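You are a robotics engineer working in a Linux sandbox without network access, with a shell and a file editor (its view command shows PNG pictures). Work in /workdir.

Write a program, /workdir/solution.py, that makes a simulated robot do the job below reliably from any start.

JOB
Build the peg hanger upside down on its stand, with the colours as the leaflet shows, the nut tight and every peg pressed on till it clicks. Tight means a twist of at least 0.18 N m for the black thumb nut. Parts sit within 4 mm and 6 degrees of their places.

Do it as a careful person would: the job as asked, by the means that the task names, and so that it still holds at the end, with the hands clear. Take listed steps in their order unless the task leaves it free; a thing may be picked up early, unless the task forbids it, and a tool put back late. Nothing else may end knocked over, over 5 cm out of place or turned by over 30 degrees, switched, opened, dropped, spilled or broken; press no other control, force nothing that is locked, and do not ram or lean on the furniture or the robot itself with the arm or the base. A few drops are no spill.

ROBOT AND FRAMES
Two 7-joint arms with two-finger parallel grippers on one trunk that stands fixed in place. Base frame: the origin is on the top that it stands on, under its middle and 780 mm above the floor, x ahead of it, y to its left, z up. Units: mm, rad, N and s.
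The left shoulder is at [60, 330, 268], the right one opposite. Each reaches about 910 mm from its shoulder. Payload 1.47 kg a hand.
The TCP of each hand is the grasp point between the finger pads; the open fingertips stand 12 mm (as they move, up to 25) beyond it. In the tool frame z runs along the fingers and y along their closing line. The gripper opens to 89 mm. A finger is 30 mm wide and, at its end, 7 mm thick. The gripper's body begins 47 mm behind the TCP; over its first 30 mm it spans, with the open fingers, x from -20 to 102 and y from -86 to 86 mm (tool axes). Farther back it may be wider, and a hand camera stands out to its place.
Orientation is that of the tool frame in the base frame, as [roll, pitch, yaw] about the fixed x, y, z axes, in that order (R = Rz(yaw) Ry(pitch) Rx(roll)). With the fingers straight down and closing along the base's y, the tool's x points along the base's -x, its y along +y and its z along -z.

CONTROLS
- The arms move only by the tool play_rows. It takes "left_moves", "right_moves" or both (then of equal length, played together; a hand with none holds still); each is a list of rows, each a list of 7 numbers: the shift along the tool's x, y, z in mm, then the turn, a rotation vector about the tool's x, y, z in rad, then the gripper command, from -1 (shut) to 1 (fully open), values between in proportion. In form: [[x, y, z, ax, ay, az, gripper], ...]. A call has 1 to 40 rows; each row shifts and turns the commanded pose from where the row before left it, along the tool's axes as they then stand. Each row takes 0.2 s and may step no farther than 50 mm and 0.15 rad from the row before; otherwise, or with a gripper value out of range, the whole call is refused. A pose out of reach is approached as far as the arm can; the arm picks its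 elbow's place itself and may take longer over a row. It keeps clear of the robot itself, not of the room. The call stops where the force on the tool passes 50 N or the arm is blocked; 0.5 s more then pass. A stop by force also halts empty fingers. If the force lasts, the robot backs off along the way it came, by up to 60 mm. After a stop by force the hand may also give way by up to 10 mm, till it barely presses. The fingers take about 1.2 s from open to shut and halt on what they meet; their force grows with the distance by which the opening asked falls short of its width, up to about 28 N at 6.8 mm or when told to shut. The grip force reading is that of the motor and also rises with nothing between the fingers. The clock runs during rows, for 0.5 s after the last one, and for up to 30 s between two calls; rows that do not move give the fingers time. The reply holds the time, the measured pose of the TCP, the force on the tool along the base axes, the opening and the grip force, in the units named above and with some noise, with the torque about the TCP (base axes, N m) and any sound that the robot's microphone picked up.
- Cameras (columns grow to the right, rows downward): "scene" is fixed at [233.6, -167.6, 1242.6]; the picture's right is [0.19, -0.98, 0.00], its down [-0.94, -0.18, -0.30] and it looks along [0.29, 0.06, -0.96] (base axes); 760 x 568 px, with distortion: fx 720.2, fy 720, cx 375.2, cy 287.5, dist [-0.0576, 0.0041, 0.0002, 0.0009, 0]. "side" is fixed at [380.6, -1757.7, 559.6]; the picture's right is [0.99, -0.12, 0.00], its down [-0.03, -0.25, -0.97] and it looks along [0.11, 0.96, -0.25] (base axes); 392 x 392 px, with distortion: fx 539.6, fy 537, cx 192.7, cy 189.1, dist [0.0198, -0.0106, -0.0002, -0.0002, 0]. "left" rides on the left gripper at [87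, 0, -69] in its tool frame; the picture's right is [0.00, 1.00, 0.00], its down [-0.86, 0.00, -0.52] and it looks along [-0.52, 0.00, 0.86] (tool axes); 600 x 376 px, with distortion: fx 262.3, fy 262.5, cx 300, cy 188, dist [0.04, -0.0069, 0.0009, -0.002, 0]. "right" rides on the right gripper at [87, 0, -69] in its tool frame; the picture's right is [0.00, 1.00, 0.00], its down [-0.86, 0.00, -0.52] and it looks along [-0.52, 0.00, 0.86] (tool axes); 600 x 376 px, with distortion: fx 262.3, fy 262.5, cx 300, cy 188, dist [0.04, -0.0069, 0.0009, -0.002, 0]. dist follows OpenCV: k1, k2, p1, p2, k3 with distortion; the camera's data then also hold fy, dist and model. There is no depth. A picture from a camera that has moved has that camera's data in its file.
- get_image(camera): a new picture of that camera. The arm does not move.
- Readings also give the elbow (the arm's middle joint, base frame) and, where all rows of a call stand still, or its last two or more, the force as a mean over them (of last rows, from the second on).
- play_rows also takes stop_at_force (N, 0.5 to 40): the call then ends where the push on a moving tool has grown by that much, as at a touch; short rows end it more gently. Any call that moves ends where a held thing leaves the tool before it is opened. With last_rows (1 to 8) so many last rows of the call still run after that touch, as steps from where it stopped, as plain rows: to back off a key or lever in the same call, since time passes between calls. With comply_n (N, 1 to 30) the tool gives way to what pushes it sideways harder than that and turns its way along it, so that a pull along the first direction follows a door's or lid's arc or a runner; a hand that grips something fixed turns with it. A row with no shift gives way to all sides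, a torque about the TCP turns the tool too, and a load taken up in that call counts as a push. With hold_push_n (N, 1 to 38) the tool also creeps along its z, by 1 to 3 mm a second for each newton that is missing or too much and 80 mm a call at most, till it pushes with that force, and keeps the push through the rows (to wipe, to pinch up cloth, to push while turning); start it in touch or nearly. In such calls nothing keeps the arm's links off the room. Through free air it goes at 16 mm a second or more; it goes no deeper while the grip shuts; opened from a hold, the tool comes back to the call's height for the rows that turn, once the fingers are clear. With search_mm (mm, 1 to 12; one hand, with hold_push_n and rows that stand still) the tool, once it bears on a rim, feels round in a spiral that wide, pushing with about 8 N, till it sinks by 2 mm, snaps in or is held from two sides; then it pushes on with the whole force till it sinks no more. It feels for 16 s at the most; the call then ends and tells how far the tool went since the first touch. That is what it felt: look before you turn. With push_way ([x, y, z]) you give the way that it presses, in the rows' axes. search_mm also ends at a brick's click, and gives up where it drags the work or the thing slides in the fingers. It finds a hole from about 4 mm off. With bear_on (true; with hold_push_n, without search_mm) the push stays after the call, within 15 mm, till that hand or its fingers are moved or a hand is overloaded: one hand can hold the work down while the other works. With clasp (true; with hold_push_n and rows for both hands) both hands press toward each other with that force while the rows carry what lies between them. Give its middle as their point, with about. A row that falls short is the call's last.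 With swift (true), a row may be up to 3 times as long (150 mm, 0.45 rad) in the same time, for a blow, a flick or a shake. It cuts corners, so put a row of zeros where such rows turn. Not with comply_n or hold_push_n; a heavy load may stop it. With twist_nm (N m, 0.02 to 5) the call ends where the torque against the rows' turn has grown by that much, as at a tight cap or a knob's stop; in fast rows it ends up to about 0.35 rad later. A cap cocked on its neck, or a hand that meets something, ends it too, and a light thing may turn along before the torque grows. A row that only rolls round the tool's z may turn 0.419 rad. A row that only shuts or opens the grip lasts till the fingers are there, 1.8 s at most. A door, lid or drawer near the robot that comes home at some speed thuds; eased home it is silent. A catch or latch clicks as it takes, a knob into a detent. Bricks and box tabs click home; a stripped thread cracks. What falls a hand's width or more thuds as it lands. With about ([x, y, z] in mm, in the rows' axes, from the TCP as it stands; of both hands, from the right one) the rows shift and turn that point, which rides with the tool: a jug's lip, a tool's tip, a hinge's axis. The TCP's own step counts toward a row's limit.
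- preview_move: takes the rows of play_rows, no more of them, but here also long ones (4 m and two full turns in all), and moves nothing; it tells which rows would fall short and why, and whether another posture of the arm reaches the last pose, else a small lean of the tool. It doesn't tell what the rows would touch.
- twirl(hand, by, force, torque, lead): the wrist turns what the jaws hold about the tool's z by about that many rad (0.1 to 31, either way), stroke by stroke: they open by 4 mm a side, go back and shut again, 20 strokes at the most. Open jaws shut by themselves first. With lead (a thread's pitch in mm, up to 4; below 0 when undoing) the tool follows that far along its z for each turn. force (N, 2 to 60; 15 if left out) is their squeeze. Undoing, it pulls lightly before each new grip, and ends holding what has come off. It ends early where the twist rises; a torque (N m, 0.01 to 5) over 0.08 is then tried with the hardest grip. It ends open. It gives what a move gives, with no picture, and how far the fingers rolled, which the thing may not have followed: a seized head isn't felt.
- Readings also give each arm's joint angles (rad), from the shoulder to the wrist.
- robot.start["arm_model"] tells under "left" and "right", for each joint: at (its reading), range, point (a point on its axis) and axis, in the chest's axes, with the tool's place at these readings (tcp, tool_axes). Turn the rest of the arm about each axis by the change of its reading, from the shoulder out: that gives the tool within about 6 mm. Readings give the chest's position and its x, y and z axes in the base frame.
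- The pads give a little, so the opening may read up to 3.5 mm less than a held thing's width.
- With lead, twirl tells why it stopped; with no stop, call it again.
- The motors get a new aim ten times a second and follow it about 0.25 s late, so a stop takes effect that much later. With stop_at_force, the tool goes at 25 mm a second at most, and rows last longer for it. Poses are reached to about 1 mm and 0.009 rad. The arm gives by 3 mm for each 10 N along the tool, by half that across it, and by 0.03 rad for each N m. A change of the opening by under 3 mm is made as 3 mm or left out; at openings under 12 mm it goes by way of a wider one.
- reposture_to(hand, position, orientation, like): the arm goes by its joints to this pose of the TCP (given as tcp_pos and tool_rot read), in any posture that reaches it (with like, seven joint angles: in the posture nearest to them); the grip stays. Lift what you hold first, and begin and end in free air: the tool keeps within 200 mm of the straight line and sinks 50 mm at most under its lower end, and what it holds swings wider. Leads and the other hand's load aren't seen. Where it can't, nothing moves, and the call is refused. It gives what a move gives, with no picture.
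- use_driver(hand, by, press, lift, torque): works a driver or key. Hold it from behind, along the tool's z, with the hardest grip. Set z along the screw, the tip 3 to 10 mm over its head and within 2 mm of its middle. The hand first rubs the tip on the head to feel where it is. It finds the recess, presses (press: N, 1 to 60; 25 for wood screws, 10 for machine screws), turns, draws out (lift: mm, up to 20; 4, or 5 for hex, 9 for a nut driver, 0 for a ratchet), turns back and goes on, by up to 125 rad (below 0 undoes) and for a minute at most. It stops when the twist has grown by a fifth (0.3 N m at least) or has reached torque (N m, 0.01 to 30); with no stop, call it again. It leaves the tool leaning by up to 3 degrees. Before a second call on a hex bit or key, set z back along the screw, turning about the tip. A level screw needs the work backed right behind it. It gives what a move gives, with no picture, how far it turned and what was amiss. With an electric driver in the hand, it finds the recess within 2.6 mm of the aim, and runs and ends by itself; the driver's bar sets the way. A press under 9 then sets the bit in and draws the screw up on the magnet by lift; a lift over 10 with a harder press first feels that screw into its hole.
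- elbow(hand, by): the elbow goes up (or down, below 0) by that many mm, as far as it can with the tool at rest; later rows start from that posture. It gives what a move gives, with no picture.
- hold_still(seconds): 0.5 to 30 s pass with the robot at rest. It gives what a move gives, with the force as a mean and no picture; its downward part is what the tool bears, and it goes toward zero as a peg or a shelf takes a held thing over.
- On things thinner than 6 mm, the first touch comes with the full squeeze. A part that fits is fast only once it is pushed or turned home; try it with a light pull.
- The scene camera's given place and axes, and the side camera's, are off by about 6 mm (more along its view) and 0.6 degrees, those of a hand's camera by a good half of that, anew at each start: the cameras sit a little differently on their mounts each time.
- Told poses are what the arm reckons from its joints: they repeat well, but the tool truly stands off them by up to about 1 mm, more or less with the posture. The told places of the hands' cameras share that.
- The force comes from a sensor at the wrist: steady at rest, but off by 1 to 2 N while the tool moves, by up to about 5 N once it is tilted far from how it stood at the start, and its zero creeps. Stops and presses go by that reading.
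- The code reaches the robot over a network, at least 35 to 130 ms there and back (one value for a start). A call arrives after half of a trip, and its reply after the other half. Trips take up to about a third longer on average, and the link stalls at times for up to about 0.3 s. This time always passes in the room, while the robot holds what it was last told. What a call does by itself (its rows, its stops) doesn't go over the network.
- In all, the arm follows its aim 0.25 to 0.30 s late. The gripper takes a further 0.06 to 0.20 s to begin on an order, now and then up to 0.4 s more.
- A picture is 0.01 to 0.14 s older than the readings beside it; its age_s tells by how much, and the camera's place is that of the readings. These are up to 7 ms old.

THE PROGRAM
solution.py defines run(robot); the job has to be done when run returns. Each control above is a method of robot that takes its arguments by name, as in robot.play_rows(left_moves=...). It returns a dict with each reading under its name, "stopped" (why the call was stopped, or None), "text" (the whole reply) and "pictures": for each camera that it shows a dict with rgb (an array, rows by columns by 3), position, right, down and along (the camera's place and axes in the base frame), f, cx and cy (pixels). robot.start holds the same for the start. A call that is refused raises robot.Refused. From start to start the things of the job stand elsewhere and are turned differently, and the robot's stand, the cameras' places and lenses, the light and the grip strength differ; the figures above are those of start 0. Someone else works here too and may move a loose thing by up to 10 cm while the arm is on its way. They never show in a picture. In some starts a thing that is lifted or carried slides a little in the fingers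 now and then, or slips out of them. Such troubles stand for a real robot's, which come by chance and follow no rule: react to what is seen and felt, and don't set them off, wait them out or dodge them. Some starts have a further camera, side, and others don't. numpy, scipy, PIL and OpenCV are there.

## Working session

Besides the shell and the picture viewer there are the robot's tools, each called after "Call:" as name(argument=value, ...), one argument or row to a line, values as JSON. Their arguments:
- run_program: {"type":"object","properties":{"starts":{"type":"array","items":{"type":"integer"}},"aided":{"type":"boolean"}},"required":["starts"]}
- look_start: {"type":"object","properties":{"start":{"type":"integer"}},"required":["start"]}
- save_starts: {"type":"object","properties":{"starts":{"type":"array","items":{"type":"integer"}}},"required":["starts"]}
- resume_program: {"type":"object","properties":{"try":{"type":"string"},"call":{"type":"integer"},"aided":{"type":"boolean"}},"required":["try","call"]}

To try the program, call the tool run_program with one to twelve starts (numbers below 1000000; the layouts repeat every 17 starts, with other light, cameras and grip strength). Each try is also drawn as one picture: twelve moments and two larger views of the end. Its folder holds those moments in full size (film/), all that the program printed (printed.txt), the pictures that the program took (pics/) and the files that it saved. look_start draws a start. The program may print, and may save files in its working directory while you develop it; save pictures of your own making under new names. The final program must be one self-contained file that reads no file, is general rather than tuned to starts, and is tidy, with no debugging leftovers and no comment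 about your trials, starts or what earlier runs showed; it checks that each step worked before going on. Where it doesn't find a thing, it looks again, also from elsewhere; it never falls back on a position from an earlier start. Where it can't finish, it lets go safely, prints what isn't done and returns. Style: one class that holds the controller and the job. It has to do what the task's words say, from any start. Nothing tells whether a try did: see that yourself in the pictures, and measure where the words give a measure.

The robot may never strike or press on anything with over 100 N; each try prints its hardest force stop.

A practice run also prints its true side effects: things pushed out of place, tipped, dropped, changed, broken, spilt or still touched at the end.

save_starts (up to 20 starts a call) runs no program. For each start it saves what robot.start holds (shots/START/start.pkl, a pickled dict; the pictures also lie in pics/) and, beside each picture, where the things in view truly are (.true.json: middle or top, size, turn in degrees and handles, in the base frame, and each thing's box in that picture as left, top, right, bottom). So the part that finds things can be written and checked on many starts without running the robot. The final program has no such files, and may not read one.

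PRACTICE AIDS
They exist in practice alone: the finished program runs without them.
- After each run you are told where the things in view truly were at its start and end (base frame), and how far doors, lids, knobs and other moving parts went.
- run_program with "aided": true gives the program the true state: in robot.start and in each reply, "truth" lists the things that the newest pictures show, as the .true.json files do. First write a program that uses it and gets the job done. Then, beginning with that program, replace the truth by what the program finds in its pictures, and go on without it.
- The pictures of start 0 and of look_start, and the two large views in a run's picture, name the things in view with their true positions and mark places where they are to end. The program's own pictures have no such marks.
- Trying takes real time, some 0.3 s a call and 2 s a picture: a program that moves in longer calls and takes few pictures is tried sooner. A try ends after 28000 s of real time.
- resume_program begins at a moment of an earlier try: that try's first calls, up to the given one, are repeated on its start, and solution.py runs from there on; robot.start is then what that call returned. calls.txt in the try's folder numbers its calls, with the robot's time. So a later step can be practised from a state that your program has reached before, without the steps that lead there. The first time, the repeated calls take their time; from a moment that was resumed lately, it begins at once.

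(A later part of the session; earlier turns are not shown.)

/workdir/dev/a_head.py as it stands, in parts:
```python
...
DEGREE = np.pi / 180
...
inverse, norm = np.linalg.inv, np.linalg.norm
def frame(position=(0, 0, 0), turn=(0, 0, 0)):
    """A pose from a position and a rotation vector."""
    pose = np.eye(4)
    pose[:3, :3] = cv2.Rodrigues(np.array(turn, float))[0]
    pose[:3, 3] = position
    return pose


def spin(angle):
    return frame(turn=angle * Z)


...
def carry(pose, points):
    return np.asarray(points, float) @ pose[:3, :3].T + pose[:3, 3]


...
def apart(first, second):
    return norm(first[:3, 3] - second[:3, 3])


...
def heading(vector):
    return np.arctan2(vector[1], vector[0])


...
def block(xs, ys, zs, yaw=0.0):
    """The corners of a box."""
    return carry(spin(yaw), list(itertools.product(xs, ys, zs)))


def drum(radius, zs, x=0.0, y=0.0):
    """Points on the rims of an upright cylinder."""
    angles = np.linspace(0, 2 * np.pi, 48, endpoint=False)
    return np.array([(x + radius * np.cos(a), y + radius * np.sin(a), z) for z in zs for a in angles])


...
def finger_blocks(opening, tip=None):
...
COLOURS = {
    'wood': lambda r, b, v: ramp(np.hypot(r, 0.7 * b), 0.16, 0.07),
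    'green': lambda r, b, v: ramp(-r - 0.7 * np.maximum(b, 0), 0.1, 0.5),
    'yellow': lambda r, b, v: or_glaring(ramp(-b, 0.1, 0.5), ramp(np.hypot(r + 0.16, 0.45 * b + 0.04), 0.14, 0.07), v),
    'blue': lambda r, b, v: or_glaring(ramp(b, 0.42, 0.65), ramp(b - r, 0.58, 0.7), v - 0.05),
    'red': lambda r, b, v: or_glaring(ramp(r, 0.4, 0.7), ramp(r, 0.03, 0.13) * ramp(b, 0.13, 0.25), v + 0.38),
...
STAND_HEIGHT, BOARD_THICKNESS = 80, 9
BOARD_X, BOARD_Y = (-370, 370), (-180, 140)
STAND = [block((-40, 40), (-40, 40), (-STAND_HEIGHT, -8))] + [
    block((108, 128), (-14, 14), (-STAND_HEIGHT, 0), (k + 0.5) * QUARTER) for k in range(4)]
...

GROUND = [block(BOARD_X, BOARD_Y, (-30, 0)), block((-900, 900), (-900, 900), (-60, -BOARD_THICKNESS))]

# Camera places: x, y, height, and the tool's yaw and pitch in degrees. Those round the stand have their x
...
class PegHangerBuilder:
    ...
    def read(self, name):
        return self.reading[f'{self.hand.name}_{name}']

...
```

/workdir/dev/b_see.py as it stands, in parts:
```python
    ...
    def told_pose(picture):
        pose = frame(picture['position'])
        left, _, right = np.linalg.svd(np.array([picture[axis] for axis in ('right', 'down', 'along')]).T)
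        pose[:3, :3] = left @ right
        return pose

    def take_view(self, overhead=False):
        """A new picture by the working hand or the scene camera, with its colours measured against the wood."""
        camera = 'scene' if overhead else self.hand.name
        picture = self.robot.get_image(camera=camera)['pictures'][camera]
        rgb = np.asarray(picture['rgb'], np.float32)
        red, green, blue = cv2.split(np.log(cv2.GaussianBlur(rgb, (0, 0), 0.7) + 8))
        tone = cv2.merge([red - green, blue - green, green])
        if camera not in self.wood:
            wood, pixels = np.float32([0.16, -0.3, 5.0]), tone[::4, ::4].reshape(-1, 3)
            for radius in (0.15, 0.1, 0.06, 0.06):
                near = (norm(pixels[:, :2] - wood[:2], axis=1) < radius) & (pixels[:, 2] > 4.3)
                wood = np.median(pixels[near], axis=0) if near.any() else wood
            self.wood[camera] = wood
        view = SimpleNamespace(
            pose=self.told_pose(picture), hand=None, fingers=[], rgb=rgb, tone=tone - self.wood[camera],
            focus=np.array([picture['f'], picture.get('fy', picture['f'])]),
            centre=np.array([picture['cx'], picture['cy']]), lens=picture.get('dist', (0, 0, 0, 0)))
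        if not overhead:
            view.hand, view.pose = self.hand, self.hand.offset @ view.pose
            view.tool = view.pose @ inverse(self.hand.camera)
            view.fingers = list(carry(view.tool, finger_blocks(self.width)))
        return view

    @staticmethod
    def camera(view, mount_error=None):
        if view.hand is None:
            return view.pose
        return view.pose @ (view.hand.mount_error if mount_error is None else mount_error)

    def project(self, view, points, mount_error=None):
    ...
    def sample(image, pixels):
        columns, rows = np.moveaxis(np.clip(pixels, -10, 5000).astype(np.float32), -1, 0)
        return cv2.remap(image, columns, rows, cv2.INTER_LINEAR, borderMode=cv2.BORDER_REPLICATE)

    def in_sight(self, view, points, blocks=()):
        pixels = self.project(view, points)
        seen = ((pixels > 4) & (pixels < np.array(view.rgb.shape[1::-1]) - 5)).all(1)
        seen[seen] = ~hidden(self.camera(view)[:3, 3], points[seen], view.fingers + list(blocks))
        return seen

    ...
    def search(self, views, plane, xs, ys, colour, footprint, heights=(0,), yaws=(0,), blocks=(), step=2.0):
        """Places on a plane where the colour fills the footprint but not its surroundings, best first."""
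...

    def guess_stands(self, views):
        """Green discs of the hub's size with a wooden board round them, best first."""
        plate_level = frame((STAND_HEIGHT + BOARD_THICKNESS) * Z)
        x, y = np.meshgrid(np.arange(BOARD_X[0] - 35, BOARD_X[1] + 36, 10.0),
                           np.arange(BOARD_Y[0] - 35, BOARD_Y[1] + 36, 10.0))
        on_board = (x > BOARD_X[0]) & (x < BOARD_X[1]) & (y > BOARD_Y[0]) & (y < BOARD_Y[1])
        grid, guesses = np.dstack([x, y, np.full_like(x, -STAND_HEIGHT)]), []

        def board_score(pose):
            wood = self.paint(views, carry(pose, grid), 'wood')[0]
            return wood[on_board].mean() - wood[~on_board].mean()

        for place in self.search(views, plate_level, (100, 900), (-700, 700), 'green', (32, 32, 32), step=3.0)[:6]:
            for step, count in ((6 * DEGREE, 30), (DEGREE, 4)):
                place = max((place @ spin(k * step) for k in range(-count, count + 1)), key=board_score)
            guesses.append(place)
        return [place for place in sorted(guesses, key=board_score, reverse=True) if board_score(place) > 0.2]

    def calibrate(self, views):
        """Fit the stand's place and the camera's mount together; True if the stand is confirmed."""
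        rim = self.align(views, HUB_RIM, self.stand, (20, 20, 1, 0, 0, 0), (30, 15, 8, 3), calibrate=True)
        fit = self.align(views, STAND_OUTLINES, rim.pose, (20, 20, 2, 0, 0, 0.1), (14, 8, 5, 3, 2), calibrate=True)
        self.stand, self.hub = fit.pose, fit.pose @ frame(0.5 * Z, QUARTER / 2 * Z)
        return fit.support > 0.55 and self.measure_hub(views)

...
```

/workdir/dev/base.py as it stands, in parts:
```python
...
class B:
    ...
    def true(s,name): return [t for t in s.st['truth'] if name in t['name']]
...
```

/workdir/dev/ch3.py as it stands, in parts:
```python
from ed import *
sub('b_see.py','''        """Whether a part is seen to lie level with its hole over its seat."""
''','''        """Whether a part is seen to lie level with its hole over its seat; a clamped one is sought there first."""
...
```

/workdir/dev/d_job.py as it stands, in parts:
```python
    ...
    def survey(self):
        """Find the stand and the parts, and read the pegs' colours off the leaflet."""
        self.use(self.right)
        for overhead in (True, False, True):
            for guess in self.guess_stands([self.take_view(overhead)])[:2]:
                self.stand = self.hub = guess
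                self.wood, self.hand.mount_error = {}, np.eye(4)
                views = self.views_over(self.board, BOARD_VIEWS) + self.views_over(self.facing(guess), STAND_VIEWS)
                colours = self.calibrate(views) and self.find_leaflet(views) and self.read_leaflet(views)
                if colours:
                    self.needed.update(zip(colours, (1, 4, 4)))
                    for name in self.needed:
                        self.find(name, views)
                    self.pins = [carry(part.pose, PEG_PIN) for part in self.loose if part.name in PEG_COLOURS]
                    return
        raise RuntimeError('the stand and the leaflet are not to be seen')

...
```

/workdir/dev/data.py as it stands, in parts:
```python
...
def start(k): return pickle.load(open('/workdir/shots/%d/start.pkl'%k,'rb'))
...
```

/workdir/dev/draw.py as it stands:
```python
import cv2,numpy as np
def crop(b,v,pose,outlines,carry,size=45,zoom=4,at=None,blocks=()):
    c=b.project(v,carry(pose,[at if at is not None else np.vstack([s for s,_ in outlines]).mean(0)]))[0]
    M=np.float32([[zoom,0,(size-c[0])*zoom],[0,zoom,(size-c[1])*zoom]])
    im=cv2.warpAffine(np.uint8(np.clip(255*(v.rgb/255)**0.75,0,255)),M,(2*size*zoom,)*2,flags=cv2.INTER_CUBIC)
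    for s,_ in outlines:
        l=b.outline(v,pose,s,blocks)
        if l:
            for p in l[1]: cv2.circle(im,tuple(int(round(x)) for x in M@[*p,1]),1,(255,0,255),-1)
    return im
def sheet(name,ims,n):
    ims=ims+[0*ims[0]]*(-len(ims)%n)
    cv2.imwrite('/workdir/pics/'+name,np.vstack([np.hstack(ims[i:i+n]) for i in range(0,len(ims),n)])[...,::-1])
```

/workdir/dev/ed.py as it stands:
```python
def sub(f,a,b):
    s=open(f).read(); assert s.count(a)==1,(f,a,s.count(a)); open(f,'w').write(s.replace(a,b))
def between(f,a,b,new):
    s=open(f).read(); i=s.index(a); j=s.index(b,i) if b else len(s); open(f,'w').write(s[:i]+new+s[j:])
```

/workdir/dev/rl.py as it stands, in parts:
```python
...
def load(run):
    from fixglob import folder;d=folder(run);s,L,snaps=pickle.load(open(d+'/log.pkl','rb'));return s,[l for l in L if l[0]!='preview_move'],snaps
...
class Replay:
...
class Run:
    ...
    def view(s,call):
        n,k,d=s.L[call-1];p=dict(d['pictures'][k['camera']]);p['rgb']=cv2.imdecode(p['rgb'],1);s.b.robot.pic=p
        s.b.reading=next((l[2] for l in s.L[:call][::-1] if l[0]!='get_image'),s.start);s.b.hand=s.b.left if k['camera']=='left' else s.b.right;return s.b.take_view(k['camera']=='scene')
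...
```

Call:
save_starts(
  starts=[240,241,242,243,244,245,246,247,248,249,250,251,252,253,254,255,256,257,258,259],
)

```text
shots/240: start.pkl, pics/000_scene.true.json, pics/000_right.true.json, pics/000_left.true.json, pics/000_side.true.json
shots/241: start.pkl, pics/000_scene.true.json, pics/000_right.true.json, pics/000_left.true.json, pics/000_side.true.json
shots/242: start.pkl, pics/000_scene.true.json, pics/000_right.true.json, pics/000_left.true.json, pics/000_side.true.json
shots/243: start.pkl, pics/000_scene.true.json, pics/000_right.true.json, pics/000_left.true.json, pics/000_side.true.json
shots/244: start.pkl, pics/000_scene.true.json, pics/000_right.true.json, pics/000_left.true.json, pics/000_side.true.json
shots/245: start.pkl, pics/000_scene.true.json, pics/000_right.true.json, pics/000_left.true.json, pics/000_side.true.json
shots/246: start.pkl, pics/000_scene.true.json, pics/000_right.true.json, pics/000_left.true.json, pics/000_side.true.json
shots/247: start.pkl, pics/000_scene.true.json, pics/000_right.true.json, pics/000_left.true.json, pics/000_side.true.json
shots/248: start.pkl, pics/000_scene.true.json, pics/000_right.true.json, pics/000_left.true.json, pics/000_side.true.json
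shots/249: start.pkl, pics/000_scene.true.json, pics/000_right.true.json, pics/000_left.true.json, pics/000_side.true.json
shots/250: start.pkl, pics/000_scene.true.json, pics/000_right.true.json, pics/000_left.true.json, pics/000_side.true.json
shots/251: start.pkl, pics/000_scene.true.json, pics/000_right.true.json, pics/000_left.true.json, pics/000_side.true.json
shots/252: start.pkl, pics/000_scene.true.json, pics/000_right.true.json, pics/000_left.true.json, pics/000_side.true.json
shots/253: start.pkl, pics/000_scene.true.json, pics/000_right.true.json, pics/000_left.true.json, pics/000_side.true.json
shots/254: start.pkl, pics/000_scene.true.json, pics/000_right.true.json, pics/000_left.true.json, pics/000_side.true.json
shots/255: start.pkl, pics/000_scene.true.json, pics/000_right.true.json, pics/000_left.true.json, pics/000_side.true.json
shots/256: start.pkl, pics/000_scene.true.json, pics/000_right.true.json, pics/000_left.true.json, pics/000_side.true.json
shots/257: start.pkl, pics/000_scene.true.json, pics/000_right.true.json, pics/000_left.true.json, pics/000_side.true.json
shots/258: start.pkl, pics/000_scene.true.json, pics/000_right.true.json, pics/000_left.true.json, pics/000_side.true.json
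shots/259: start.pkl, pics/000_scene.true.json, pics/000_right.true.json, pics/000_left.true.json, pics/000_side.true.json
```

```bash
cd /workdir/dev; cat > e18.py <<'E'
from rl import *
import json,os
def shot(n):
    s=pickle.load(open(f'/workdir/shots/{n}/start.pkl','rb')); b=PegHangerBuilder(Replay(s))
    t=json.load(open(f'/workdir/shots/{n}/pics/000_scene.true.json'))
    return s,b,t
def sview(b,s,cam):
    b.robot.pic=s['pictures'][cam]; b.hand=b.left if cam=='left' else b.right; return b.take_view(cam=='scene')
NS=sorted(int(x) for x in os.listdir('/workdir/shots'))
if __name__=='__main__':
  x,y=np.meshgrid(np.arange(-360,360,10.),np.arange(-170,60,10.)); G=np.dstack([x,y,0*x-80])
  for n in NS:
    s,b,t=shot(n); tt=t if isinstance(t,list) else t['things']
    h=[q for q in tt if 'hub' in q['name']][0]
    stand=frame((*h['centre'][:2],89),44.7*DEGREE*Z); o=[]
    for cam in ('scene','right'):
        v=sview(b,s,cam); P=carry(stand,G); seen=b.in_sight(v,P.reshape(-1,3)).reshape(x.shape)
        T=b.sample(v.tone,b.project(v,P))[seen]
        o+=[b.wood[cam],np.median(T,0) if seen.any() else None]
        if cam=='scene':
            g=b.guess_stands([v]); hub=np.median(b.sample(v.tone,b.project(v,carry(stand,[drum(18,(0,))])))[0],0)-o[1]
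    print(n,n%17,h['centre'][:2],'S',o[0],o[1],'hub',hub,'R',o[2],o[3],[ (int(apart(q,stand)),int(heading(q[:,0])/DEGREE)) for q in g[:2]])
E
python e18.py | sed 's/np.float64//g; s/  */ /g'
```

```text
Traceback (most recent call last):
  File "/workdir/dev/e18.py", line 14, in <module>
    h=[q for q in tt if 'hub' in q['name']][0]
      ~~~~~~~~~~~~~~~~~~~~~~~~~~~~~~~~~~~~~^^^
IndexError: list index out of range
```

```bash
cd /workdir/dev; python -c "
import json
t=json.load(open('/workdir/shots/200/pics/000_scene.true.json'))
tt=t if isinstance(t,list) else t['things']
print([ (q['name'],q.get('centre')) for q in tt]); print(tt[0])"
```

```text
[('grey hanger arm', [463.0, -214.0, 19.0]), ('grey hanger arm', [378.0, -105.0, 19.0]), ('grey hanger arm', [326.0, -220.0, 19.0]), ('grey hanger arm', [324.0, -366.0, 19.0]), ('green clamp disc', [556.0, -127.0, 13.0]), ('black thumb nut', [562.0, -232.0, 12.0]), ('yellow swivel peg', [689.0, 32.0, 39.0]), ('yellow swivel peg', [732.0, 74.0, 39.0]), ('yellow swivel peg', [774.0, 117.0, 39.0]), ('yellow swivel peg', [640.0, 82.0, 39.0]), ('blue swivel peg', [682.0, 124.0, 39.0]), ('blue swivel peg', [725.0, 166.0, 39.0]), ('blue swivel peg', [590.0, 132.0, 39.0]), ('blue swivel peg', [633.0, 174.0, 39.0]), ('red swivel peg', [676.0, 216.0, 39.0]), ('spray nozzle', [404.0, 641.0, 199.0])]
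{'name': 'grey hanger arm', 'centre': [463.0, -214.0, 19.0], 'size': [135.0, 14.0, 20.0], 'yaw': -57.0, 'tilt': 0, 'foot_top_z': [9.0, 29.0], 'box': [290, 278, 333, 337]}
```

```bash
cd /workdir/dev; python - <<'E'
s=open('e18.py').read()
s=s.replace("""    h=[q for q in tt if 'hub' in q['name']][0]
    stand=frame((*h['centre'][:2],89),44.7*DEGREE*Z); o=[]""","""    stand=TRUE; o=[]""").replace("h['centre'][:2],","").replace("NS=sorted","TRUE=frame((490.3,-37.5,89),44.7*DEGREE*Z)\nNS=sorted")
open('e18.py','w').write(s)
E
python e18.py | sed 's/np.float64//g; s/  */ /g'
```

```text
0 0 S [ 0.18 -0.3 5. ] [-0. 0. 0.01] hub [-0.67 -0.03 0.12] R [ 0.21 -0.31 5.22] [ 0. -0.02 -0.01] [(8, 45), (119, -138)]
1 1 S [ 0.19 -0.27 5.3 ] [-0. 0. 0.01] hub [-0.69 -0.03 0.1 ] R [ 0.18 -0.27 5.22] [ 0. -0.01 -0.02] [(4, 45), (278, 130)]
2 2 S [ 0.17 -0.29 5.2 ] [-0. 0. 0.] hub [-0.77 -0.06 0.1 ] R [ 0.16 -0.26 5.35] [-0. -0.01 -0.01] [(11, 44), (339, -126)]
3 3 S [ 0.21 -0.31 5.02] [-0. 0.01 0. ] hub [-0.63 -0.01 0.17] R [ 0.21 -0.32 5.09] [ 0. -0.01 -0.02] [(8, 44), (361, -137)]
4 4 S [ 0.18 -0.32 4.99] [-0. 0. 0.01] hub [-0.73 -0.04 0.11] R [ 0.18 -0.3 5.1 ] [ 0. -0.01 -0.02] [(8, 45), (323, 118)]
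5 5 S [ 0.2 -0.34 5.05] [-0. 0.01 0. ] hub [-0.67 -0.03 0.1 ] R [ 0.2 -0.33 5.15] [ 0. -0.01 -0.02] [(13, 44)]
6 6 S [ 0.16 -0.24 5.03] [-0.01 0. 0.03] hub [-0.87 -0.09 0.05] R [ 0.16 -0.25 5.16] [ 0. -0.01 -0.01] [(0, 45)]
7 7 S [ 0.19 -0.31 4.93] [-0. 0. 0.] hub [-0.7 -0.02 0.13] R [ 0.2 -0.31 5.13] [ 0. -0.01 -0.04] [(6, 45), (264, 46)]
8 8 S [ 0.17 -0.31 5.1 ] [-0. 0.01 -0.01] hub [-0.73 -0.04 0.13] R [ 0.14 -0.26 5.15] [ 0. -0.01 -0.03] [(11, 45), (285, 135)]
9 9 S [ 0.18 -0.32 5.17] [-0. 0. 0.02] hub [-0.73 -0.04 0.09] R [ 0.2 -0.33 5.07] [ 0. -0.01 -0.01] [(9, 45), (212, -137)]
10 10 S [ 0.16 -0.32 4.95] [-0. 0. 0.02] hub [-0.64 -0.01 0.14] R [ 0.19 -0.31 5.06] [-0. -0.01 0.01] [(12, 45), (105, -136)]
11 11 S [ 0.26 -0.37 4.95] [-0. 0. 0.01] hub [-0.78 -0.06 0.09] R [ 0.21 -0.34 5.17] [ 0. -0.01 -0. ] [(6, 44), (308, 129)]
12 12 S [ 0.18 -0.26 5. ] [-0. 0.01 0. ] hub [-0.61 0. 0.15] R [ 0.12 -0.2 5.13] [-0. -0. -0.02] [(6, 45), (338, 109)]
13 13 S [ 0.14 -0.27 5.07] [-0. 0.01 0.01] hub [-0.48 0.05 0.22] R [ 0.17 -0.29 5.04] [ 0. -0.02 -0.01] [(10, 45), (100, -146)]
14 14 S [ 0.18 -0.35 5.08] [-0. 0. 0.01] hub [-0.73 -0.04 0.13] R [ 0.18 -0.34 5.16] [ 0. -0.02 -0.01] [(11, 45), (264, 178)]
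15 15 S [ 0.18 -0.33 5.14] [-0. 0. -0.] hub [-0.79 -0.05 0.08] R [ 0.21 -0.32 5.17] [ 0. -0.01 -0. ] [(6, 45), (183, -144)]
16 16 S [ 0.2 -0.28 5.16] [-0. 0.01 0.01] hub [-0.49 0.05 0.21] R [ 0.17 -0.27 5.1 ] [ 0. -0.02 -0.01] [(11, 44), (88, -147)]
200 13 S [ 0.2 -0.31 5.05] [-0. 0. 0.] hub [-0.72 -0.04 0.05] R [ 0.19 -0.3 5.23] [-0. -0.01 -0.02] [(14, 45), (120, -151)]
201 14 S [ 0.12 -0.26 4.96] [-0. 0. 0.01] hub [-0.7 -0.03 0.15] R [ 0.16 -0.27 5.32] [ 0. -0.02 -0.01] [(0, 45), (256, 176)]
202 15 S [ 0.21 -0.34 5.07] [-0. 0. -0.] hub [-0.72 -0.03 0.05] R [ 0.22 -0.35 5.24] [ 0. -0.02 -0.01] [(17, 44), (187, -144)]
203 16 S [ 0.17 -0.28 5.08] [-0. 0.01 0. ] hub [-0.77 -0.05 0.11] R [ 0.16 -0.29 5.05] [ 0. -0.01 -0.02] [(4, 45), (121, -150)]
204 0 S [ 0.16 -0.29 5. ] [-0.01 0.01 0.04] hub [-0.81 -0.08 0.06] R [ 0.14 -0.29 5.04] [ 0. -0.02 -0.01] [(9, 45), (117, -154)]
205 1 S [ 0.14 -0.29 5.07] [-0. 0.01 -0. ] hub [-0.51 0.04 0.18] R [ 0.14 -0.28 5.1 ] [ 0. -0. -0.03] [(13, 44), (278, -122)]
206 2 S [ 0.15 -0.33 5.05] [-0. 0. 0.] hub [-0.79 -0.06 0.07] R [ 0.2 -0.32 5.01] [ 0. -0.01 -0.01] [(13, 45)]
207 3 S [ 0.2 -0.38 5.12] [-0. 0. 0.] hub [-0.79 -0.06 0.09] R [ 0.21 -0.37 5.19] [ 0. -0.01 -0.02] [(2, 44), (353, -132)]
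208 4 S [ 0.18 -0.28 5.03] [-0. 0. 0.] hub [-0.69 -0.03 0.11] R [ 0.2 -0.32 5.16] [ 0. -0.01 -0.03] [(9, 45), (319, 115)]
209 5 S [ 0.2 -0.36 5.14] [-0. 0.01 -0. ] hub [-0.63 0. 0.15] R [ 0.18 -0.3 5.05] [ 0. -0.02 -0.02] [(3, 45)]
210 6 S [ 0.19 -0.31 5. ] [-0. 0. -0.01] hub [-0.57 0.06 0.17] R [ 0.13 -0.27 5.09] [ 0. -0.02 -0.01] [(13, 43), (341, 110)]
211 7 S [ 0.18 -0.3 5.15] [-0. 0. 0.] hub [-0.7 -0.02 0.11] R [ 0.19 -0.3 5.24] [ 0. -0.01 -0.01] [(10, 45), (274, 44)]
212 8 S [ 0.19 -0.33 5.11] [-0. 0.01 0. ] hub [-0.79 -0.06 0.1 ] R [ 0.22 -0.33 5.07] [-0. -0.01 0.01] [(9, 45), (296, 132)]
213 9 S [ 0.18 -0.29 5.02] [-0. 0.01 0. ] hub [-0.62 0. 0.16] R [ 0.17 -0.29 5.07] [ 0. -0.02 -0.04] [(9, 46), (201, -137)]
214 10 S [ 0.2 -0.28 5.08] [-0. 0.01 0.01] hub [-0.6 0.01 0.12] R [ 0.17 -0.29 5.1 ] [ 0. -0.02 -0.01] [(13, 45), (102, -138)]
215 11 S [ 0.2 -0.32 5.07] [-0. 0. 0.01] hub [-0.72 -0.04 0.07] R [ 0.16 -0.29 5.09] [ 0. -0.01 -0.03] [(15, 44), (294, 134)]
216 12 S [ 0.2 -0.32 5.22] [-0. 0.01 0.01] hub [-0.49 0.04 0.11] R [ 0.2 -0.31 5.33] [-0.04 -0.02 0.04] [(12, 45), (326, 109)]
217 13 S [ 0.17 -0.32 5.12] [-0. -0. 0.01] hub [-0.82 -0.07 0.01] R [ 0.16 -0.28 5.28] [-0. -0.01 -0.02] [(14, 45), (144, -138)]
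218 14 S [ 0.2 -0.32 5.07] [-0. 0. 0.] hub [-0.77 -0.05 0.07] R [ 0.21 -0.31 5.27] [ 0. -0.01 0. ] [(3, 44), (261, 47)]
219 15 S [ 0.21 -0.32 4.99] [-0. 0. 0.01] hub [-0.73 -0.04 0.09] R [ 0.22 -0.36 5.07] [ 0. -0.01 -0.01] [(9, 44), (175, -141)]
220 16 S [ 0.23 -0.34 4.9 ] [-0. 0.01 0.01] hub [-0.69 -0.04 0.04] R [ 0.18 -0.28 4.98] [ 0. -0.01 -0.01] [(18, 45), (103, -151)]
221 0 S [ 0.19 -0.32 4.99] [-0. 0. 0.02] hub [-0.8 -0.07 0.09] R [ 0.18 -0.3 5.2 ] [ 0. -0.01 -0.05] [(7, 45), (99, -146)]
222 1 S [ 0.16 -0.32 5.04] [-0. 0. 0.01] hub [-0.72 -0.05 0.01] R [ 0.17 -0.31 5.05] [-0. -0. -0.01] [(13, 45), (257, -45)]
223 2 S [ 0.14 -0.25 5.11] [-0. 0. 0.02] hub [-0.74 -0.04 0.08] R [ 0.18 -0.25 5.31] [-0. -0. 0.01] [(6, 44), (331, 104)]
224 3 S [ 0.18 -0.29 5.11] [-0. 0. -0.01] hub [-0.66 -0.02 0.08] R [ 0.19 -0.3 5.15] [ 0. -0.01 -0.01] [(16, 43), (361, -139)]
225 4 S [ 0.2 -0.28 5.2 ] [-0. 0.01 -0. ] hub [-0.52 0.04 0.18] R [ 0.21 -0.3 5.1 ] [ 0. -0.01 -0.01] [(12, 44), (311, -122)]
226 5 S [ 0.15 -0.24 4.83] [-0. 0.01 0.01] hub [-0.59 0.02 0.16] R [ 0.11 -0.22 5.22] [ 0. -0.01 -0.02] [(8, 45), (344, -116)]
227 6 S [ 0.19 -0.3 5.03] [-0. 0. -0.] hub [-0.7 -0.02 0.07] R [ 0.2 -0.29 5.11] [ 0. -0.01 -0.03] [(20, 44), (356, 116)]
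228 7 S [ 0.2 -0.32 5.06] [-0. 0.01 0.01] hub [-0.64 -0. 0.14] R [ 0.17 -0.29 5.35] [-0. -0.02 0. ] [(7, 44), (258, 45)]
229 8 S [ 0.2 -0.36 5.04] [-0. 0.01 0.01] hub [-0.51 0.05 0.13] R [ 0.22 -0.38 5.25] [ 0. -0.01 -0.01] [(12, 44), (284, 134)]
230 9 S [ 0.19 -0.3 5.17] [-0. 0.01 0.02] hub [-0.49 0.05 0.19] R [ 0.18 -0.3 5.16] [ 0. -0.01 -0.01] [(2, 45), (220, 38)]
231 10 S [ 0.18 -0.31 5.06] [-0. 0. 0.] hub [-0.77 -0.05 0.09] R [ 0.2 -0.32 5.17] [ 0. -0.01 -0.01] [(10, 45), (114, -140)]
232 11 S [ 0.22 -0.35 4.95] [-0. 0. -0.01] hub [-0.74 -0.04 0.07] R [ 0.14 -0.32 5.12] [ 0. -0.01 -0. ] [(12, 44), (313, 130)]
233 12 S [ 0.17 -0.29 5.03] [-0. 0. -0.] hub [-0.79 -0.06 0.11] R [ 0.18 -0.28 5.17] [ 0. -0. -0.04] [(11, 44), (356, 115)]
234 13 S [ 0.17 -0.28 5.07] [-0. 0.01 0.02] hub [-0.81 -0.07 0.05] R [ 0.2 -0.31 5.1 ] [-0. -0.01 0.01] [(20, 45), (109, -153)]
235 14 S [ 0.18 -0.32 5.13] [-0. 0.01 -0.01] hub [-0.6 -0. 0.2] R [ 0.22 -0.35 4.97] [ 0. -0.01 -0.02] [(9, 44), (267, 45)]
236 15 S [ 0.23 -0.37 4.92] [-0. 0. 0.01] hub [-0.58 0.03 0.17] R [ 0.24 -0.38 5.17] [ 0. -0.01 0. ] [(4, 44), (168, -146)]
237 16 S [ 0.23 -0.31 4.9 ] [-0. 0. 0.01] hub [-0.69 -0.02 0.11] R [ 0.18 -0.25 5.08] [ 0. -0.01 -0.01] [(8, 45), (120, -151)]
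238 0 S [ 0.17 -0.31 5.01] [-0.01 0.01 0.02] hub [-0.82 -0.09 0.08] R [ 0.2 -0.33 5.24] [ 0. -0.02 -0.01] [(4, 45), (114, -135)]
239 1 S [ 0.16 -0.31 5.31] [-0. 0. -0.] hub [-0.46 0.07 0.22] R [ 0.2 -0.32 5.12] [ 0. -0.01 -0.03] [(9, 45), (292, 129)]
240 2 S [ 0.19 -0.35 5.25] [-0. 0.01 0.01] hub [-0.56 0.02 0.15] R [ 0.19 -0.35 5.22] [ 0. -0.01 -0.03] [(3, 45), (321, -130)]
241 3 S [ 0.21 -0.34 5.27] [-0. 0. 0.01] hub [-0.66 -0.01 0.1 ] R [ 0.25 -0.37 5.27] [-0. -0.01 -0. ] [(7, 44), (347, -135)]
242 4 S [ 0.2 -0.31 5.01] [-0. -0.01 0.02] hub [-0.89 -0.1 0.06] R [ 0.29 -0.33 5.03] [ 0. -0.01 -0.02] [(6, 45), (340, -115)]
243 5 S [ 0.19 -0.31 5.04] [-0. 0. 0.] hub [-0.71 -0.03 0.11] R [ 0.24 -0.35 4.86] [ 0. -0.01 -0.02] [(9, 45), (356, 116)]
244 6 S [ 0.2 -0.31 5.07] [-0. 0.01 -0.01] hub [-0.49 0.05 0.12] R [ 0.19 -0.32 5.18] [ 0. -0.02 -0.01] [(18, 45), (357, 118)]
245 7 S [ 0.16 -0.29 5.28] [-0. 0. 0.] hub [-0.7 -0.03 0.11] R [ 0.18 -0.3 5.25] [ 0. -0.01 -0.01] [(2, 45), (272, 45)]
246 8 S [ 0.21 -0.31 5.1 ] [-0. 0. 0.01] hub [-0.83 -0.08 0.06] R [ 0.17 -0.29 5.1 ] [-0. -0. 0.01] [(12, 45), (301, 135)]
247 9 S [ 0.19 -0.33 5.14] [-0. -0. 0.01] hub [-0.77 -0.06 0.09] R [ 0.22 -0.34 5.3 ] [-0. -0.01 -0.01] [(13, 45), (236, -137)]
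248 10 S [ 0.18 -0.33 5.04] [-0. 0. -0.01] hub [-0.64 -0.01 0.15] R [ 0.21 -0.34 5.11] [ 0. -0.02 -0.01] [(2, 45), (111, -137)]
249 11 S [ 0.16 -0.31 5.03] [-0. 0. 0.] hub [-0.76 -0.04 0.04] R [ 0.15 -0.3 5.12] [ 0. -0.01 -0.01] [(6, 44), (308, 126)]
250 12 S [ 0.23 -0.34 4.87] [-0. 0. 0.01] hub [-0.61 -0.01 0.07] R [ 0.22 -0.34 5.27] [ 0. -0.01 -0.01] [(19, 45), (360, 112)]
251 13 S [ 0.1 -0.28 5.11] [-0. 0.01 -0.01] hub [-0.53 0.03 0.18] R [ 0.17 -0.3 4.98] [ 0. -0.01 0. ] [(8, 44), (102, -147)]
252 14 S [ 0.16 -0.25 5.18] [-0. 0. -0.01] hub [-0.61 -0.01 0.14] R [ 0.16 -0.24 5.1 ] [ 0. -0.01 -0.02] [(18, 45), (241, 46)]
253 15 S [ 0.17 -0.29 5.12] [-0. 0.01 0.01] hub [-0.63 0. 0.16] R [ 0.2 -0.32 5.02] [ 0. -0.02 -0.03] [(3, 45), (174, -144)]
254 16 S [ 0.21 -0.32 4.95] [-0. 0.01 0. ] hub [-0.69 -0.02 0.17] R [ 0.32 -0.37 5.09] [ 0.01 -0.03 0.01] [(9, 44), (117, -152)]
255 0 S [ 0.19 -0.32 4.78] [-0. 0.01 0. ] hub [-0.65 0. 0.16] R [ 0.15 -0.31 5.04] [ 0. -0.02 -0.02] [(14, 45), (102, -135)]
256 1 S [ 0.19 -0.33 5.09] [-0. 0.01 0. ] hub [-0.81 -0.07 0.07] R [ 0.21 -0.32 5.12] [-0. -0. -0.01] [(15, 45), (290, 119)]
257 2 S [ 0.23 -0.3 5.1 ] [-0. 0. 0.01] hub [-0.64 -0.01 0.08] R [ 0.19 -0.29 5.15] [ 0. -0.02 -0.02] [(15, 45)]
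258 3 S [ 0.16 -0.3 5.03] [-0. 0. 0.] hub [-0.6 0.01 0.17] R [ 0.13 -0.26 5.19] [ 0. -0.01 -0.06] [(6, 45), (379, -144)]
259 4 S [ 0.1 -0.25 5.09] [-0. 0.01 -0.02] hub [-0.42 0.08 0.17] R [ 0.15 -0.29 5.3 ] [ 0. -0.02 -0.02] [(18, 45), (312, -128)]
```

```bash
cd /workdir/dev; cat > e17.py <<'E'
from e18 import *
x,y=np.meshgrid(np.arange(-360,360,10.),np.arange(-170,60,10.)); G=np.dstack([x,y,0*x-80])
def tw(b,v,cam):
    P=carry(TRUE,G); seen=b.in_sight(v,P.reshape(-1,3)).reshape(x.shape)
    return (np.median(b.sample(v.tone,b.project(v,P))[seen],0)+b.wood[cam]) if seen.sum()>30 else None
for n in range(100,112):
    R=Run(f'027_start{n}'); b=R.b
    o=[tw(b,sview(b,R.start,c),c) for c in ('scene','right')]
    for cam in ('scene','right','left'):
        ps=[k for k in R.pics if R.L[k-1][1]['camera']==cam]
        o+=[cam]+[tw(b,R.view(k),cam) for k in (ps[:1]+ps[len(ps)//2:][:1]+ps[-1:] if cam!='scene' else ps[:1])]
    print(n,*o)
E
python e17.py | sed 's/  */ /g'; python - <<'E'
import cv2,numpy as np
a=cv2.imread('/workdir/runs/027_start103/pics/000_scene.png');b=cv2.imread('/workdir/runs/027_start103/pics/003_scene.png');c=cv2.imread('/workdir/shots/256/pics/000_scene.png')
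cv2.imwrite('/workdir/pics/c9_c.png',cv2.resize(np.hstack([a,b,c]),None,fx=.6,fy=.6,interpolation=cv2.INTER_AREA))
E
```

```text
100 [ 0.17 -0.32 4.8 ] [ 0.17 -0.32 5.05] scene [ 0.17 -0.32 4.83] right [ 0.16 -0.29 5.03] [ 0.17 -0.3 4.92] [ 0.17 -0.29 5.09] left [ 0.14 -0.3 5.08] [ 0.15 -0.31 4.95] [ 0.15 -0.31 5.14]
101 [ 0.25 -0.36 4.89] [ 0.21 -0.36 5.11] scene [ 0.25 -0.36 4.9 ] right [ 0.2 -0.32 5.14] [ 0.22 -0.36 5.03] [ 0.21 -0.33 5.1 ] left [ 0.23 -0.35 5.18] [ 0.24 -0.36 5.13] [ 0.24 -0.36 5.12]
102 [ 0.19 -0.32 5.17] [ 0.19 -0.31 5.25] scene [ 0.19 -0.32 5.19] right [ 0.18 -0.28 5.22] [ 0.2 -0.32 5.04] [ 0.19 -0.3 5.14] left [ 0.15 -0.29 5.08] [ 0.15 -0.29 5. ] [ 0.15 -0.29 5. ]
103 [ 0.37 -0.46 5.15] [ 0.25 -0.39 5.18] scene [ 0.37 -0.46 5.15] right None [ 0.25 -0.39 5.2 ] None left
104 [ 0.17 -0.33 4.89] [ 0.17 -0.35 5.17] scene [ 0.17 -0.33 4.89] right [ 0.16 -0.31 5.2 ] [ 0.17 -0.35 5.07] [ 0.16 -0.32 5.21] left [ 0.16 -0.32 5.18] [ 0.17 -0.35 5.03] [ 0.17 -0.35 4.95]
105 [ 0.2 -0.34 4.99] [ 0.18 -0.34 4.99] scene [ 0.2 -0.34 4.95] right [ 0.17 -0.3 4.97] [ 0.18 -0.31 4.85] [ 0.18 -0.31 4.9 ] left [ 0.18 -0.26 5.25] [ 0.19 -0.28 4.89] [ 0.19 -0.28 5.01]
106 [ 0.19 -0.32 5.14] [ 0.2 -0.34 5.09] scene [ 0.19 -0.32 5.14] right [ 0.18 -0.31 5.18] [ 0.19 -0.31 5.1 ] [ 0.19 -0.31 5.08] left [ 0.18 -0.28 5.11] [ 0.18 -0.28 4.98] [ 0.19 -0.28 5. ]
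107 [ 0.21 -0.34 5.1 ] [ 0.23 -0.36 5.12] scene [ 0.21 -0.34 5.11] right [ 0.22 -0.35 4.96] [ 0.22 -0.34 5.13] [ 0.23 -0.36 5.06] left [ 0.18 -0.33 5.02] [ 0.19 -0.34 5.13] [ 0.19 -0.34 5.06]
108 [ 0.19 -0.3 4.97] [ 0.23 -0.34 5.08] scene [ 0.19 -0.29 5.01] right [ 0.22 -0.3 5.11] [ 0.24 -0.31 4.72] [ 0.22 -0.32 5.08] left [ 0.2 -0.3 5.09] [ 0.2 -0.31 5.02] [ 0.2 -0.31 5.05]
109 [ 0.14 -0.28 5.33] [ 0.2 -0.33 5.01] scene [ 0.14 -0.28 5.33] right [ 0.19 -0.31 5.08] [ 0.2 -0.33 5.1 ] [ 0.2 -0.3 4.71] left [ 0.16 -0.26 5.22] [ 0.16 -0.29 5.08] [ 0.16 -0.27 5.06]
110 [ 0.15 -0.28 5.13] [ 0.18 -0.32 5.16] scene [ 0.15 -0.28 5.13] right [ 0.18 -0.3 5.14] [ 0.19 -0.34 4.97] [ 0.19 -0.32 5.15] left [ 0.17 -0.29 5.11] [ 0.17 -0.29 5.03] [ 0.17 -0.3 4.95]
111 [ 0.2 -0.32 5.12] [ 0.25 -0.34 5.06] scene [ 0.2 -0.32 5.12] right [ 0.24 -0.31 5.19] [ 0.26 -0.34 5.1 ] [ 0.25 -0.32 5.08] left [ 0.2 -0.3 5.14] [ 0.21 -0.31 5.13] [ 0.21 -0.31 5.09]
```

View /workdir/pics/c9_c.png

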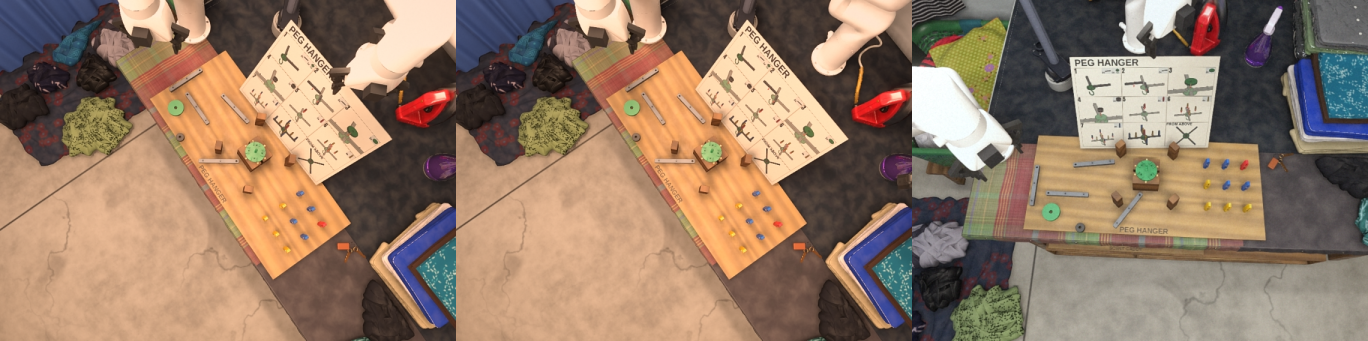

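```bash
cd /workdir/dev; for f in a_head b_see c_move d_job; do cp $f.py ${f}_v7.py; done; cat ed.py; python - <<'E'
from ed import *
sub('b_see.py',"""        tone = cv2.merge([red - green, blue - green, green])
        if camera not in self.wood:
            wood, pixels = np.float32([0.16, -0.3, 5.0]), tone[::4, ::4].reshape(-1, 3)
            for radius in (0.15, 0.1, 0.06, 0.06):
                near = (norm(pixels[:, :2] - wood[:2], axis=1) < radius) & (pixels[:, 2] > 4.3)
                wood = np.median(pixels[near], axis=0) if near.any() else wood
            self.wood[camera] = wood
        view = SimpleNamespace(
            pose=self.told_pose(picture), hand=None, fingers=[], rgb=rgb, tone=tone - self.wood[camera],
""","""        view = SimpleNamespace(
            pose=self.told_pose(picture), hand=None, fingers=[],
            rgb=rgb, tone=cv2.merge([red - green, blue - green, green]),
""")
sub('b_see.py',"""            view.fingers = list(carry(view.tool, finger_blocks(self.width)))
        return view
""","""            view.fingers = list(carry(view.tool, finger_blocks(self.width)))
        if self.stand is not None:
            if camera not in self.wood:
                tones, _ = self.tones_at(view, carry(self.stand, BOARD_GRID[ON_BOARD]), carry(self.stand, STAND))
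                self.wood[camera] = np.median(tones, axis=0)
            view.tone -= self.wood[camera]
        return view
""")
E
grep -n "sample(view.tone\|\.wood\|paint(" *_*.py | grep -v _v[0-9]
```

```text
def sub(f,a,b):
    s=open(f).read(); assert s.count(a)==1,(f,a,s.count(a)); open(f,'w').write(s.replace(a,b))
def between(f,a,b,new):
    s=open(f).read(); i=s.index(a); j=s.index(b,i) if b else len(s); open(f,'w').write(s[:i]+new+s[j:])
a_head.py:336:        self.wood = {}
b_see.py:26:            if camera not in self.wood:
b_see.py:28:                self.wood[camera] = np.median(tones, axis=0)
b_see.py:29:            view.tone -= self.wood[camera]
b_see.py:58:    def paint(self, views, points, colour, blocks=()):
b_see.py:64:            total += weight * COLOURS[colour](*cv2.split(self.sample(view.tone, self.project(view, points))))
b_see.py:71:        layers = [self.paint(views, carry(plane, np.dstack([x, y, np.full_like(x, z)])), colour, blocks)
b_see.py:208:            wood = self.paint(views, carry(pose, grid), 'wood')[0]
b_see.py:257:            tone = self.sample(view.tone, self.project(view, points))
d_job.py:296:                self.wood, self.hand.mount_error = {}, np.eye(4)
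```

```bash
cd /workdir/dev; python - <<'E'
from ed import *
sub('b_see.py',"""        if self.stand is not None:
            if camera not in self.wood:
                tones, _ = self.tones_at(view, carry(self.stand, BOARD_GRID[ON_BOARD]), carry(self.stand, STAND))
                self.wood[camera] = np.median(tones, axis=0)
            view.tone -= self.wood[camera]
        return view
""","""        if camera not in self.wood and self.stand is not None:
            tones = self.tones_at(view, carry(self.stand, BOARD_FIELD))
            if len(tones) > len(BOARD_FIELD) / 10:
                self.wood[camera] = np.median(tones, axis=0)
        view.tone -= self.wood.get(camera, 0)
        return view
""")
sub('b_see.py',"""    def paint(self, views""","""    def tones_at(self, view, points):
        return self.sample(view.tone, self.project(view, points[None]))[0, self.in_sight(view, points)]

    def paint(self, views""")
between('b_see.py',"    def guess_stands(","    def calibrate(",'''    def guess_stands(self, view):
        """Discs of the hub's size that are greener than their surroundings and lie amid a plain board, best first."""
        def board_score(pose):
            field, border = (self.tones_at(view, carry(pose, points)) for points in (BOARD_FIELD, BOARD_BORDER))
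            inside, outside = (COLOURS['wood'](*(tones - np.median(field, axis=0)).T) for tones in (field, border))
            return inside.sum() / len(BOARD_FIELD) - outside.sum() / len(BOARD_BORDER)

        contrast = SimpleNamespace(**{**vars(view), 'tone': view.tone - cv2.blur(view.tone, (121, 121))})
        plate_level, guesses = frame((STAND_HEIGHT + BOARD_THICKNESS) * Z), []
        for place in self.search([contrast], plate_level, (100, 900), (-700, 700), 'green', (32, 32, 32), step=3.0):
            for step, count in ((6 * DEGREE, 30), (DEGREE, 4)):
                place = max((place @ spin(k * step) for k in range(-count, count + 1)), key=board_score)
            guesses.append(place)
        return [place for place in sorted(guesses, key=board_score, reverse=True) if board_score(place) > 0.2]

''')
sub('a_head.py',"""
GROUND = [block(BOARD_X""","""# Points on the board, and in a band round it.
BOARD_FIELD = np.array([(x, y, -STAND_HEIGHT) for x in range(*BOARD_X, 10) for y in range(*BOARD_Y, 10)]) + (5, 5, 0)
BOARD_BORDER = np.array([
    (x, y, -STAND_HEIGHT) for x in range(BOARD_X[0] - 35, BOARD_X[1] + 36, 10)
    for y in range(BOARD_Y[0] - 35, BOARD_Y[1] + 36, 10)
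    if not (BOARD_X[0] < x < BOARD_X[1] and BOARD_Y[0] < y < BOARD_Y[1])])
GROUND = [block(BOARD_X""")
sub('d_job.py',"self.guess_stands([self.take_view(overhead)])","self.guess_stands(self.take_view(overhead))")
E
cat > e17.py <<'E'
from e18 import *
import time
def sc(b,view,pose):
    field, border = (b.tones_at(view, carry(pose, points)) for points in (BOARD_FIELD, BOARD_BORDER))
    inside, outside = (COLOURS['wood'](*(tones - np.median(field, axis=0)).T) for tones in (field, border))
    return inside.sum() / len(BOARD_FIELD) - outside.sum() / len(BOARD_BORDER)
S=[(n,shot(n)[0]) for n in NS]+[(n,load(f'027_start{n}')[0]) for n in range(100,112)]
rng=np.random.default_rng(0)
for mode in (0,1):
  out=[];t=time.time()
  for n,s in S:
    b=PegHangerBuilder(Replay(s)); p=dict(s['pictures']['scene'])
    if mode:
        k=rng.choice([-1,1])*rng.uniform(.15,.3); p['rgb']=np.clip(p['rgb']*np.exp([k,rng.normal(0,.04),-k])*rng.uniform(.6,1.1),0,255)
    b.robot.pic=p; v=b.take_view(True); g=b.guess_stands(v)
    r=[(int(apart(q,TRUE)),int(heading(q[:,0])/DEGREE),round(float(sc(b,v,q)),2)) for q in g[:2]]
    if not r or r[0][0]>25 or abs(r[0][1]-45)>3: print('BAD',mode,n,r)
    else: out.append((r[0][2],r[1][2] if len(r)>1 else 0))
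  out=np.array(out); print(mode,len(out),np.sort(out[:,0])[:5],np.sort(out[:,1])[-5:],np.sort(out[:,0]-out[:,1])[:5],(time.time()-t)/len(S))
E
python e17.py
```

```text
0 89 [0.64 0.66 0.68 0.68 0.7 ] [0.49 0.49 0.5  0.54 0.56] [0.26 0.27 0.27 0.28 0.28] 0.35135029674915785
1 89 [0.57 0.61 0.64 0.66 0.68] [0.49 0.49 0.51 0.54 0.56] [0.21 0.25 0.26 0.26 0.27] 0.3419199472063043
```

```bash
cd /workdir/dev; grep -v '#' ../runs/027_start109/trace.txt | grep -v travel | cut -c1-420 | tail -32; cat ../runs/027_start109/printed.txt
```

```text
 < park -> None  pic 0 0.0s
 = measure_hub [11] -> True fit(P(491.1 -36.3 88.9 y89.8 t0.0) 0.83 n685) fit(P(491.1 -36.4 88.9 y89.7 t0.0) 0.83 n1272) pic 12 0.3s
 = calibrate [11] -> True  pic 12 1.0s
 = find_leaflet [11] -> True  pic 12 0.2s
 = read_leaflet [11] -> [red yellow blue]  pic 12 0.0s
 = find arm -> None armP(435.9 -145.2 8.4 y-68.1 t0.0)s1.03 TRUE [435.0, -147.0, 19.0] y-68.0 t0 d[-0.9 -1.8  0.6] armP(441.8 -284.1 8.0 y-59.1 t0.0)s1.01 TRUE [441.0, -286.0, 19.0] y-59.0 t0 d[-0.8 -1.9  1. ] armP(256.2 -147.8 8.1 y44.7 t0.0)s1.00 TRUE [256.0, -149.0, 19.0] y45.0 t0 d[-0.2 -1.2  0.9] armP(267.2 -345.4 4.9 y147.5 t13.1)s0.66 TRUE [266.0, -348.0, 17.0] y147.0 t19 d[ 0.5 -1.2  2.4] pic 12 10.0s
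 = find disc -> None discP(286.4 -241.7 8.1 y44.8 t0.0)s1.02 TRUE [286.0, -243.0, 13.0] y93.0 t0 d[-0.4 -1.3  0.9] pic 12 0.5s
 = find nut -> None nutP(363.2 -196.3 8.5 y44.8 t0.0)s1.06 TRUE [362.0, -198.0, 16.0] y145.0 t0 d[-1.2 -1.7  1. ] pic 12 0.8s
 = find red -> None redP(675.6 217.1 8.5 y50.2 t0.0)s0.94 TRUE [676.0, 216.0, 39.0] y45.0 t0 d[ 0.4 -1.1  0.5] pic 12 1.2s
 = find yellow -> None yellowP(774.1 118.4 8.5 y44.0 t0.0)s1.06 TRUE [774.0, 117.0, 39.0] y45.0 t0 d[-0.1 -1.4  0.5] yellowP(689.2 33.8 8.3 y42.4 t0.0)s1.02 TRUE [689.0, 32.0, 39.0] y45.0 t0 d[-0.2 -1.8  0.7] yellowP(639.7 83.6 8.2 y49.2 t0.0)s1.00 TRUE [640.0, 82.0, 39.0] y45.0 t0 d[ 0.3 -1.6  0.8] yellowP(731.4 75.9 8.4 y44.1 t0.0)s0.95 TRUE [732.0, 74.0, 39.0] y45.0 t0 d[ 0.6 -1.9  0.6] pic 12 1.4s
 = find blue -> None blueP(724.7 168.1 8.4 y46.9 t0.0)s1.05 TRUE [725.0, 166.0, 39.0] y44.0 t0 d[ 0.3 -2.1  0.6] blueP(681.9 125.5 8.4 y47.8 t0.0)s1.04 TRUE [682.0, 124.0, 39.0] y45.0 t0 d[ 0.1 -1.5  0.6] blueP(590.7 133.1 8.4 y48.3 t0.0)s1.01 TRUE [590.0, 132.0, 39.0] y45.0 t0 d[-0.7 -1.1  0.6] blueP(633.3 175.2 8.4 y47.6 t0.0)s0.96 TRUE [633.0, 174.0, 39.0] y45.0 t0 d[-0.3 -1.2  0.6] pic 12 1.5s
< survey -> None  pic 12 17.3s
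> match_hands call 30
 > park call 30
 < park -> None  pic 12 0.0s
 = measure_hub [8] -> True fit(P(490.2 -37.7 90.1 y89.8 t0.0) 0.84 n619) fit(P(490.2 -37.8 90.1 y89.7 t0.0) 0.80 n1094) pic 20 0.2s
 = calibrate [8] -> True  pic 20 0.9s
 > park call 51
 < park -> None  pic 20 0.0s
  offset [ 0.87  1.52 -1.24] [ 0.    0.   -0.01] at stand [-0.87 -1.4   1.24] mount [-0.01 -0.76 -1.63] [-0.44  0.11  0.04]
< match_hands -> None  pic 20 1.3s
> clear_round_stand call 52
 > pick armP(435.9 -145.2 8.4 y-68.1 t0.0)s1.03 call 52
  = plan armP(435.9 -145.2 8.4 y-68.1 t0.0)s1.03 -> grasp(c0 o28 T(-15.0 0.0 27.2 y180.0 p-0 r-0))  pic 20 0.1s
  = examine arm -> armP(435.8 -145.7 8.2 y-68.2 t0.0)s1.02 TRUE [435.0, -147.0, 19.0] y-68.0 t0 d[-0.8 -1.3  0.8] pic 21 0.1s
 < pick -> True  pic 22 0.3s
 > put_aside call 62
> put_aside call 62
= lower P(430.3 -132.0 8.5 y-68.1 t0.1) -> -0.38  pic 22 0.0s
= release -> armP(430.8 -131.8 8.2 y-67.7 t0.2)s1.03  pic 22 0.0s
> park call 70
< park -> None  pic 22 0.0s
Stopped: there is no room to set the arm part down.
Not done: 4 x arm not mounted, 1 x disc not mounted, 1 x nut not mounted, 1 x red not mounted, 4 x yellow not mounted, 4 x blue not mounted, nut not tight, arms not lined up.
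calls 71 pics 22 time 177.1 cpu 22
```

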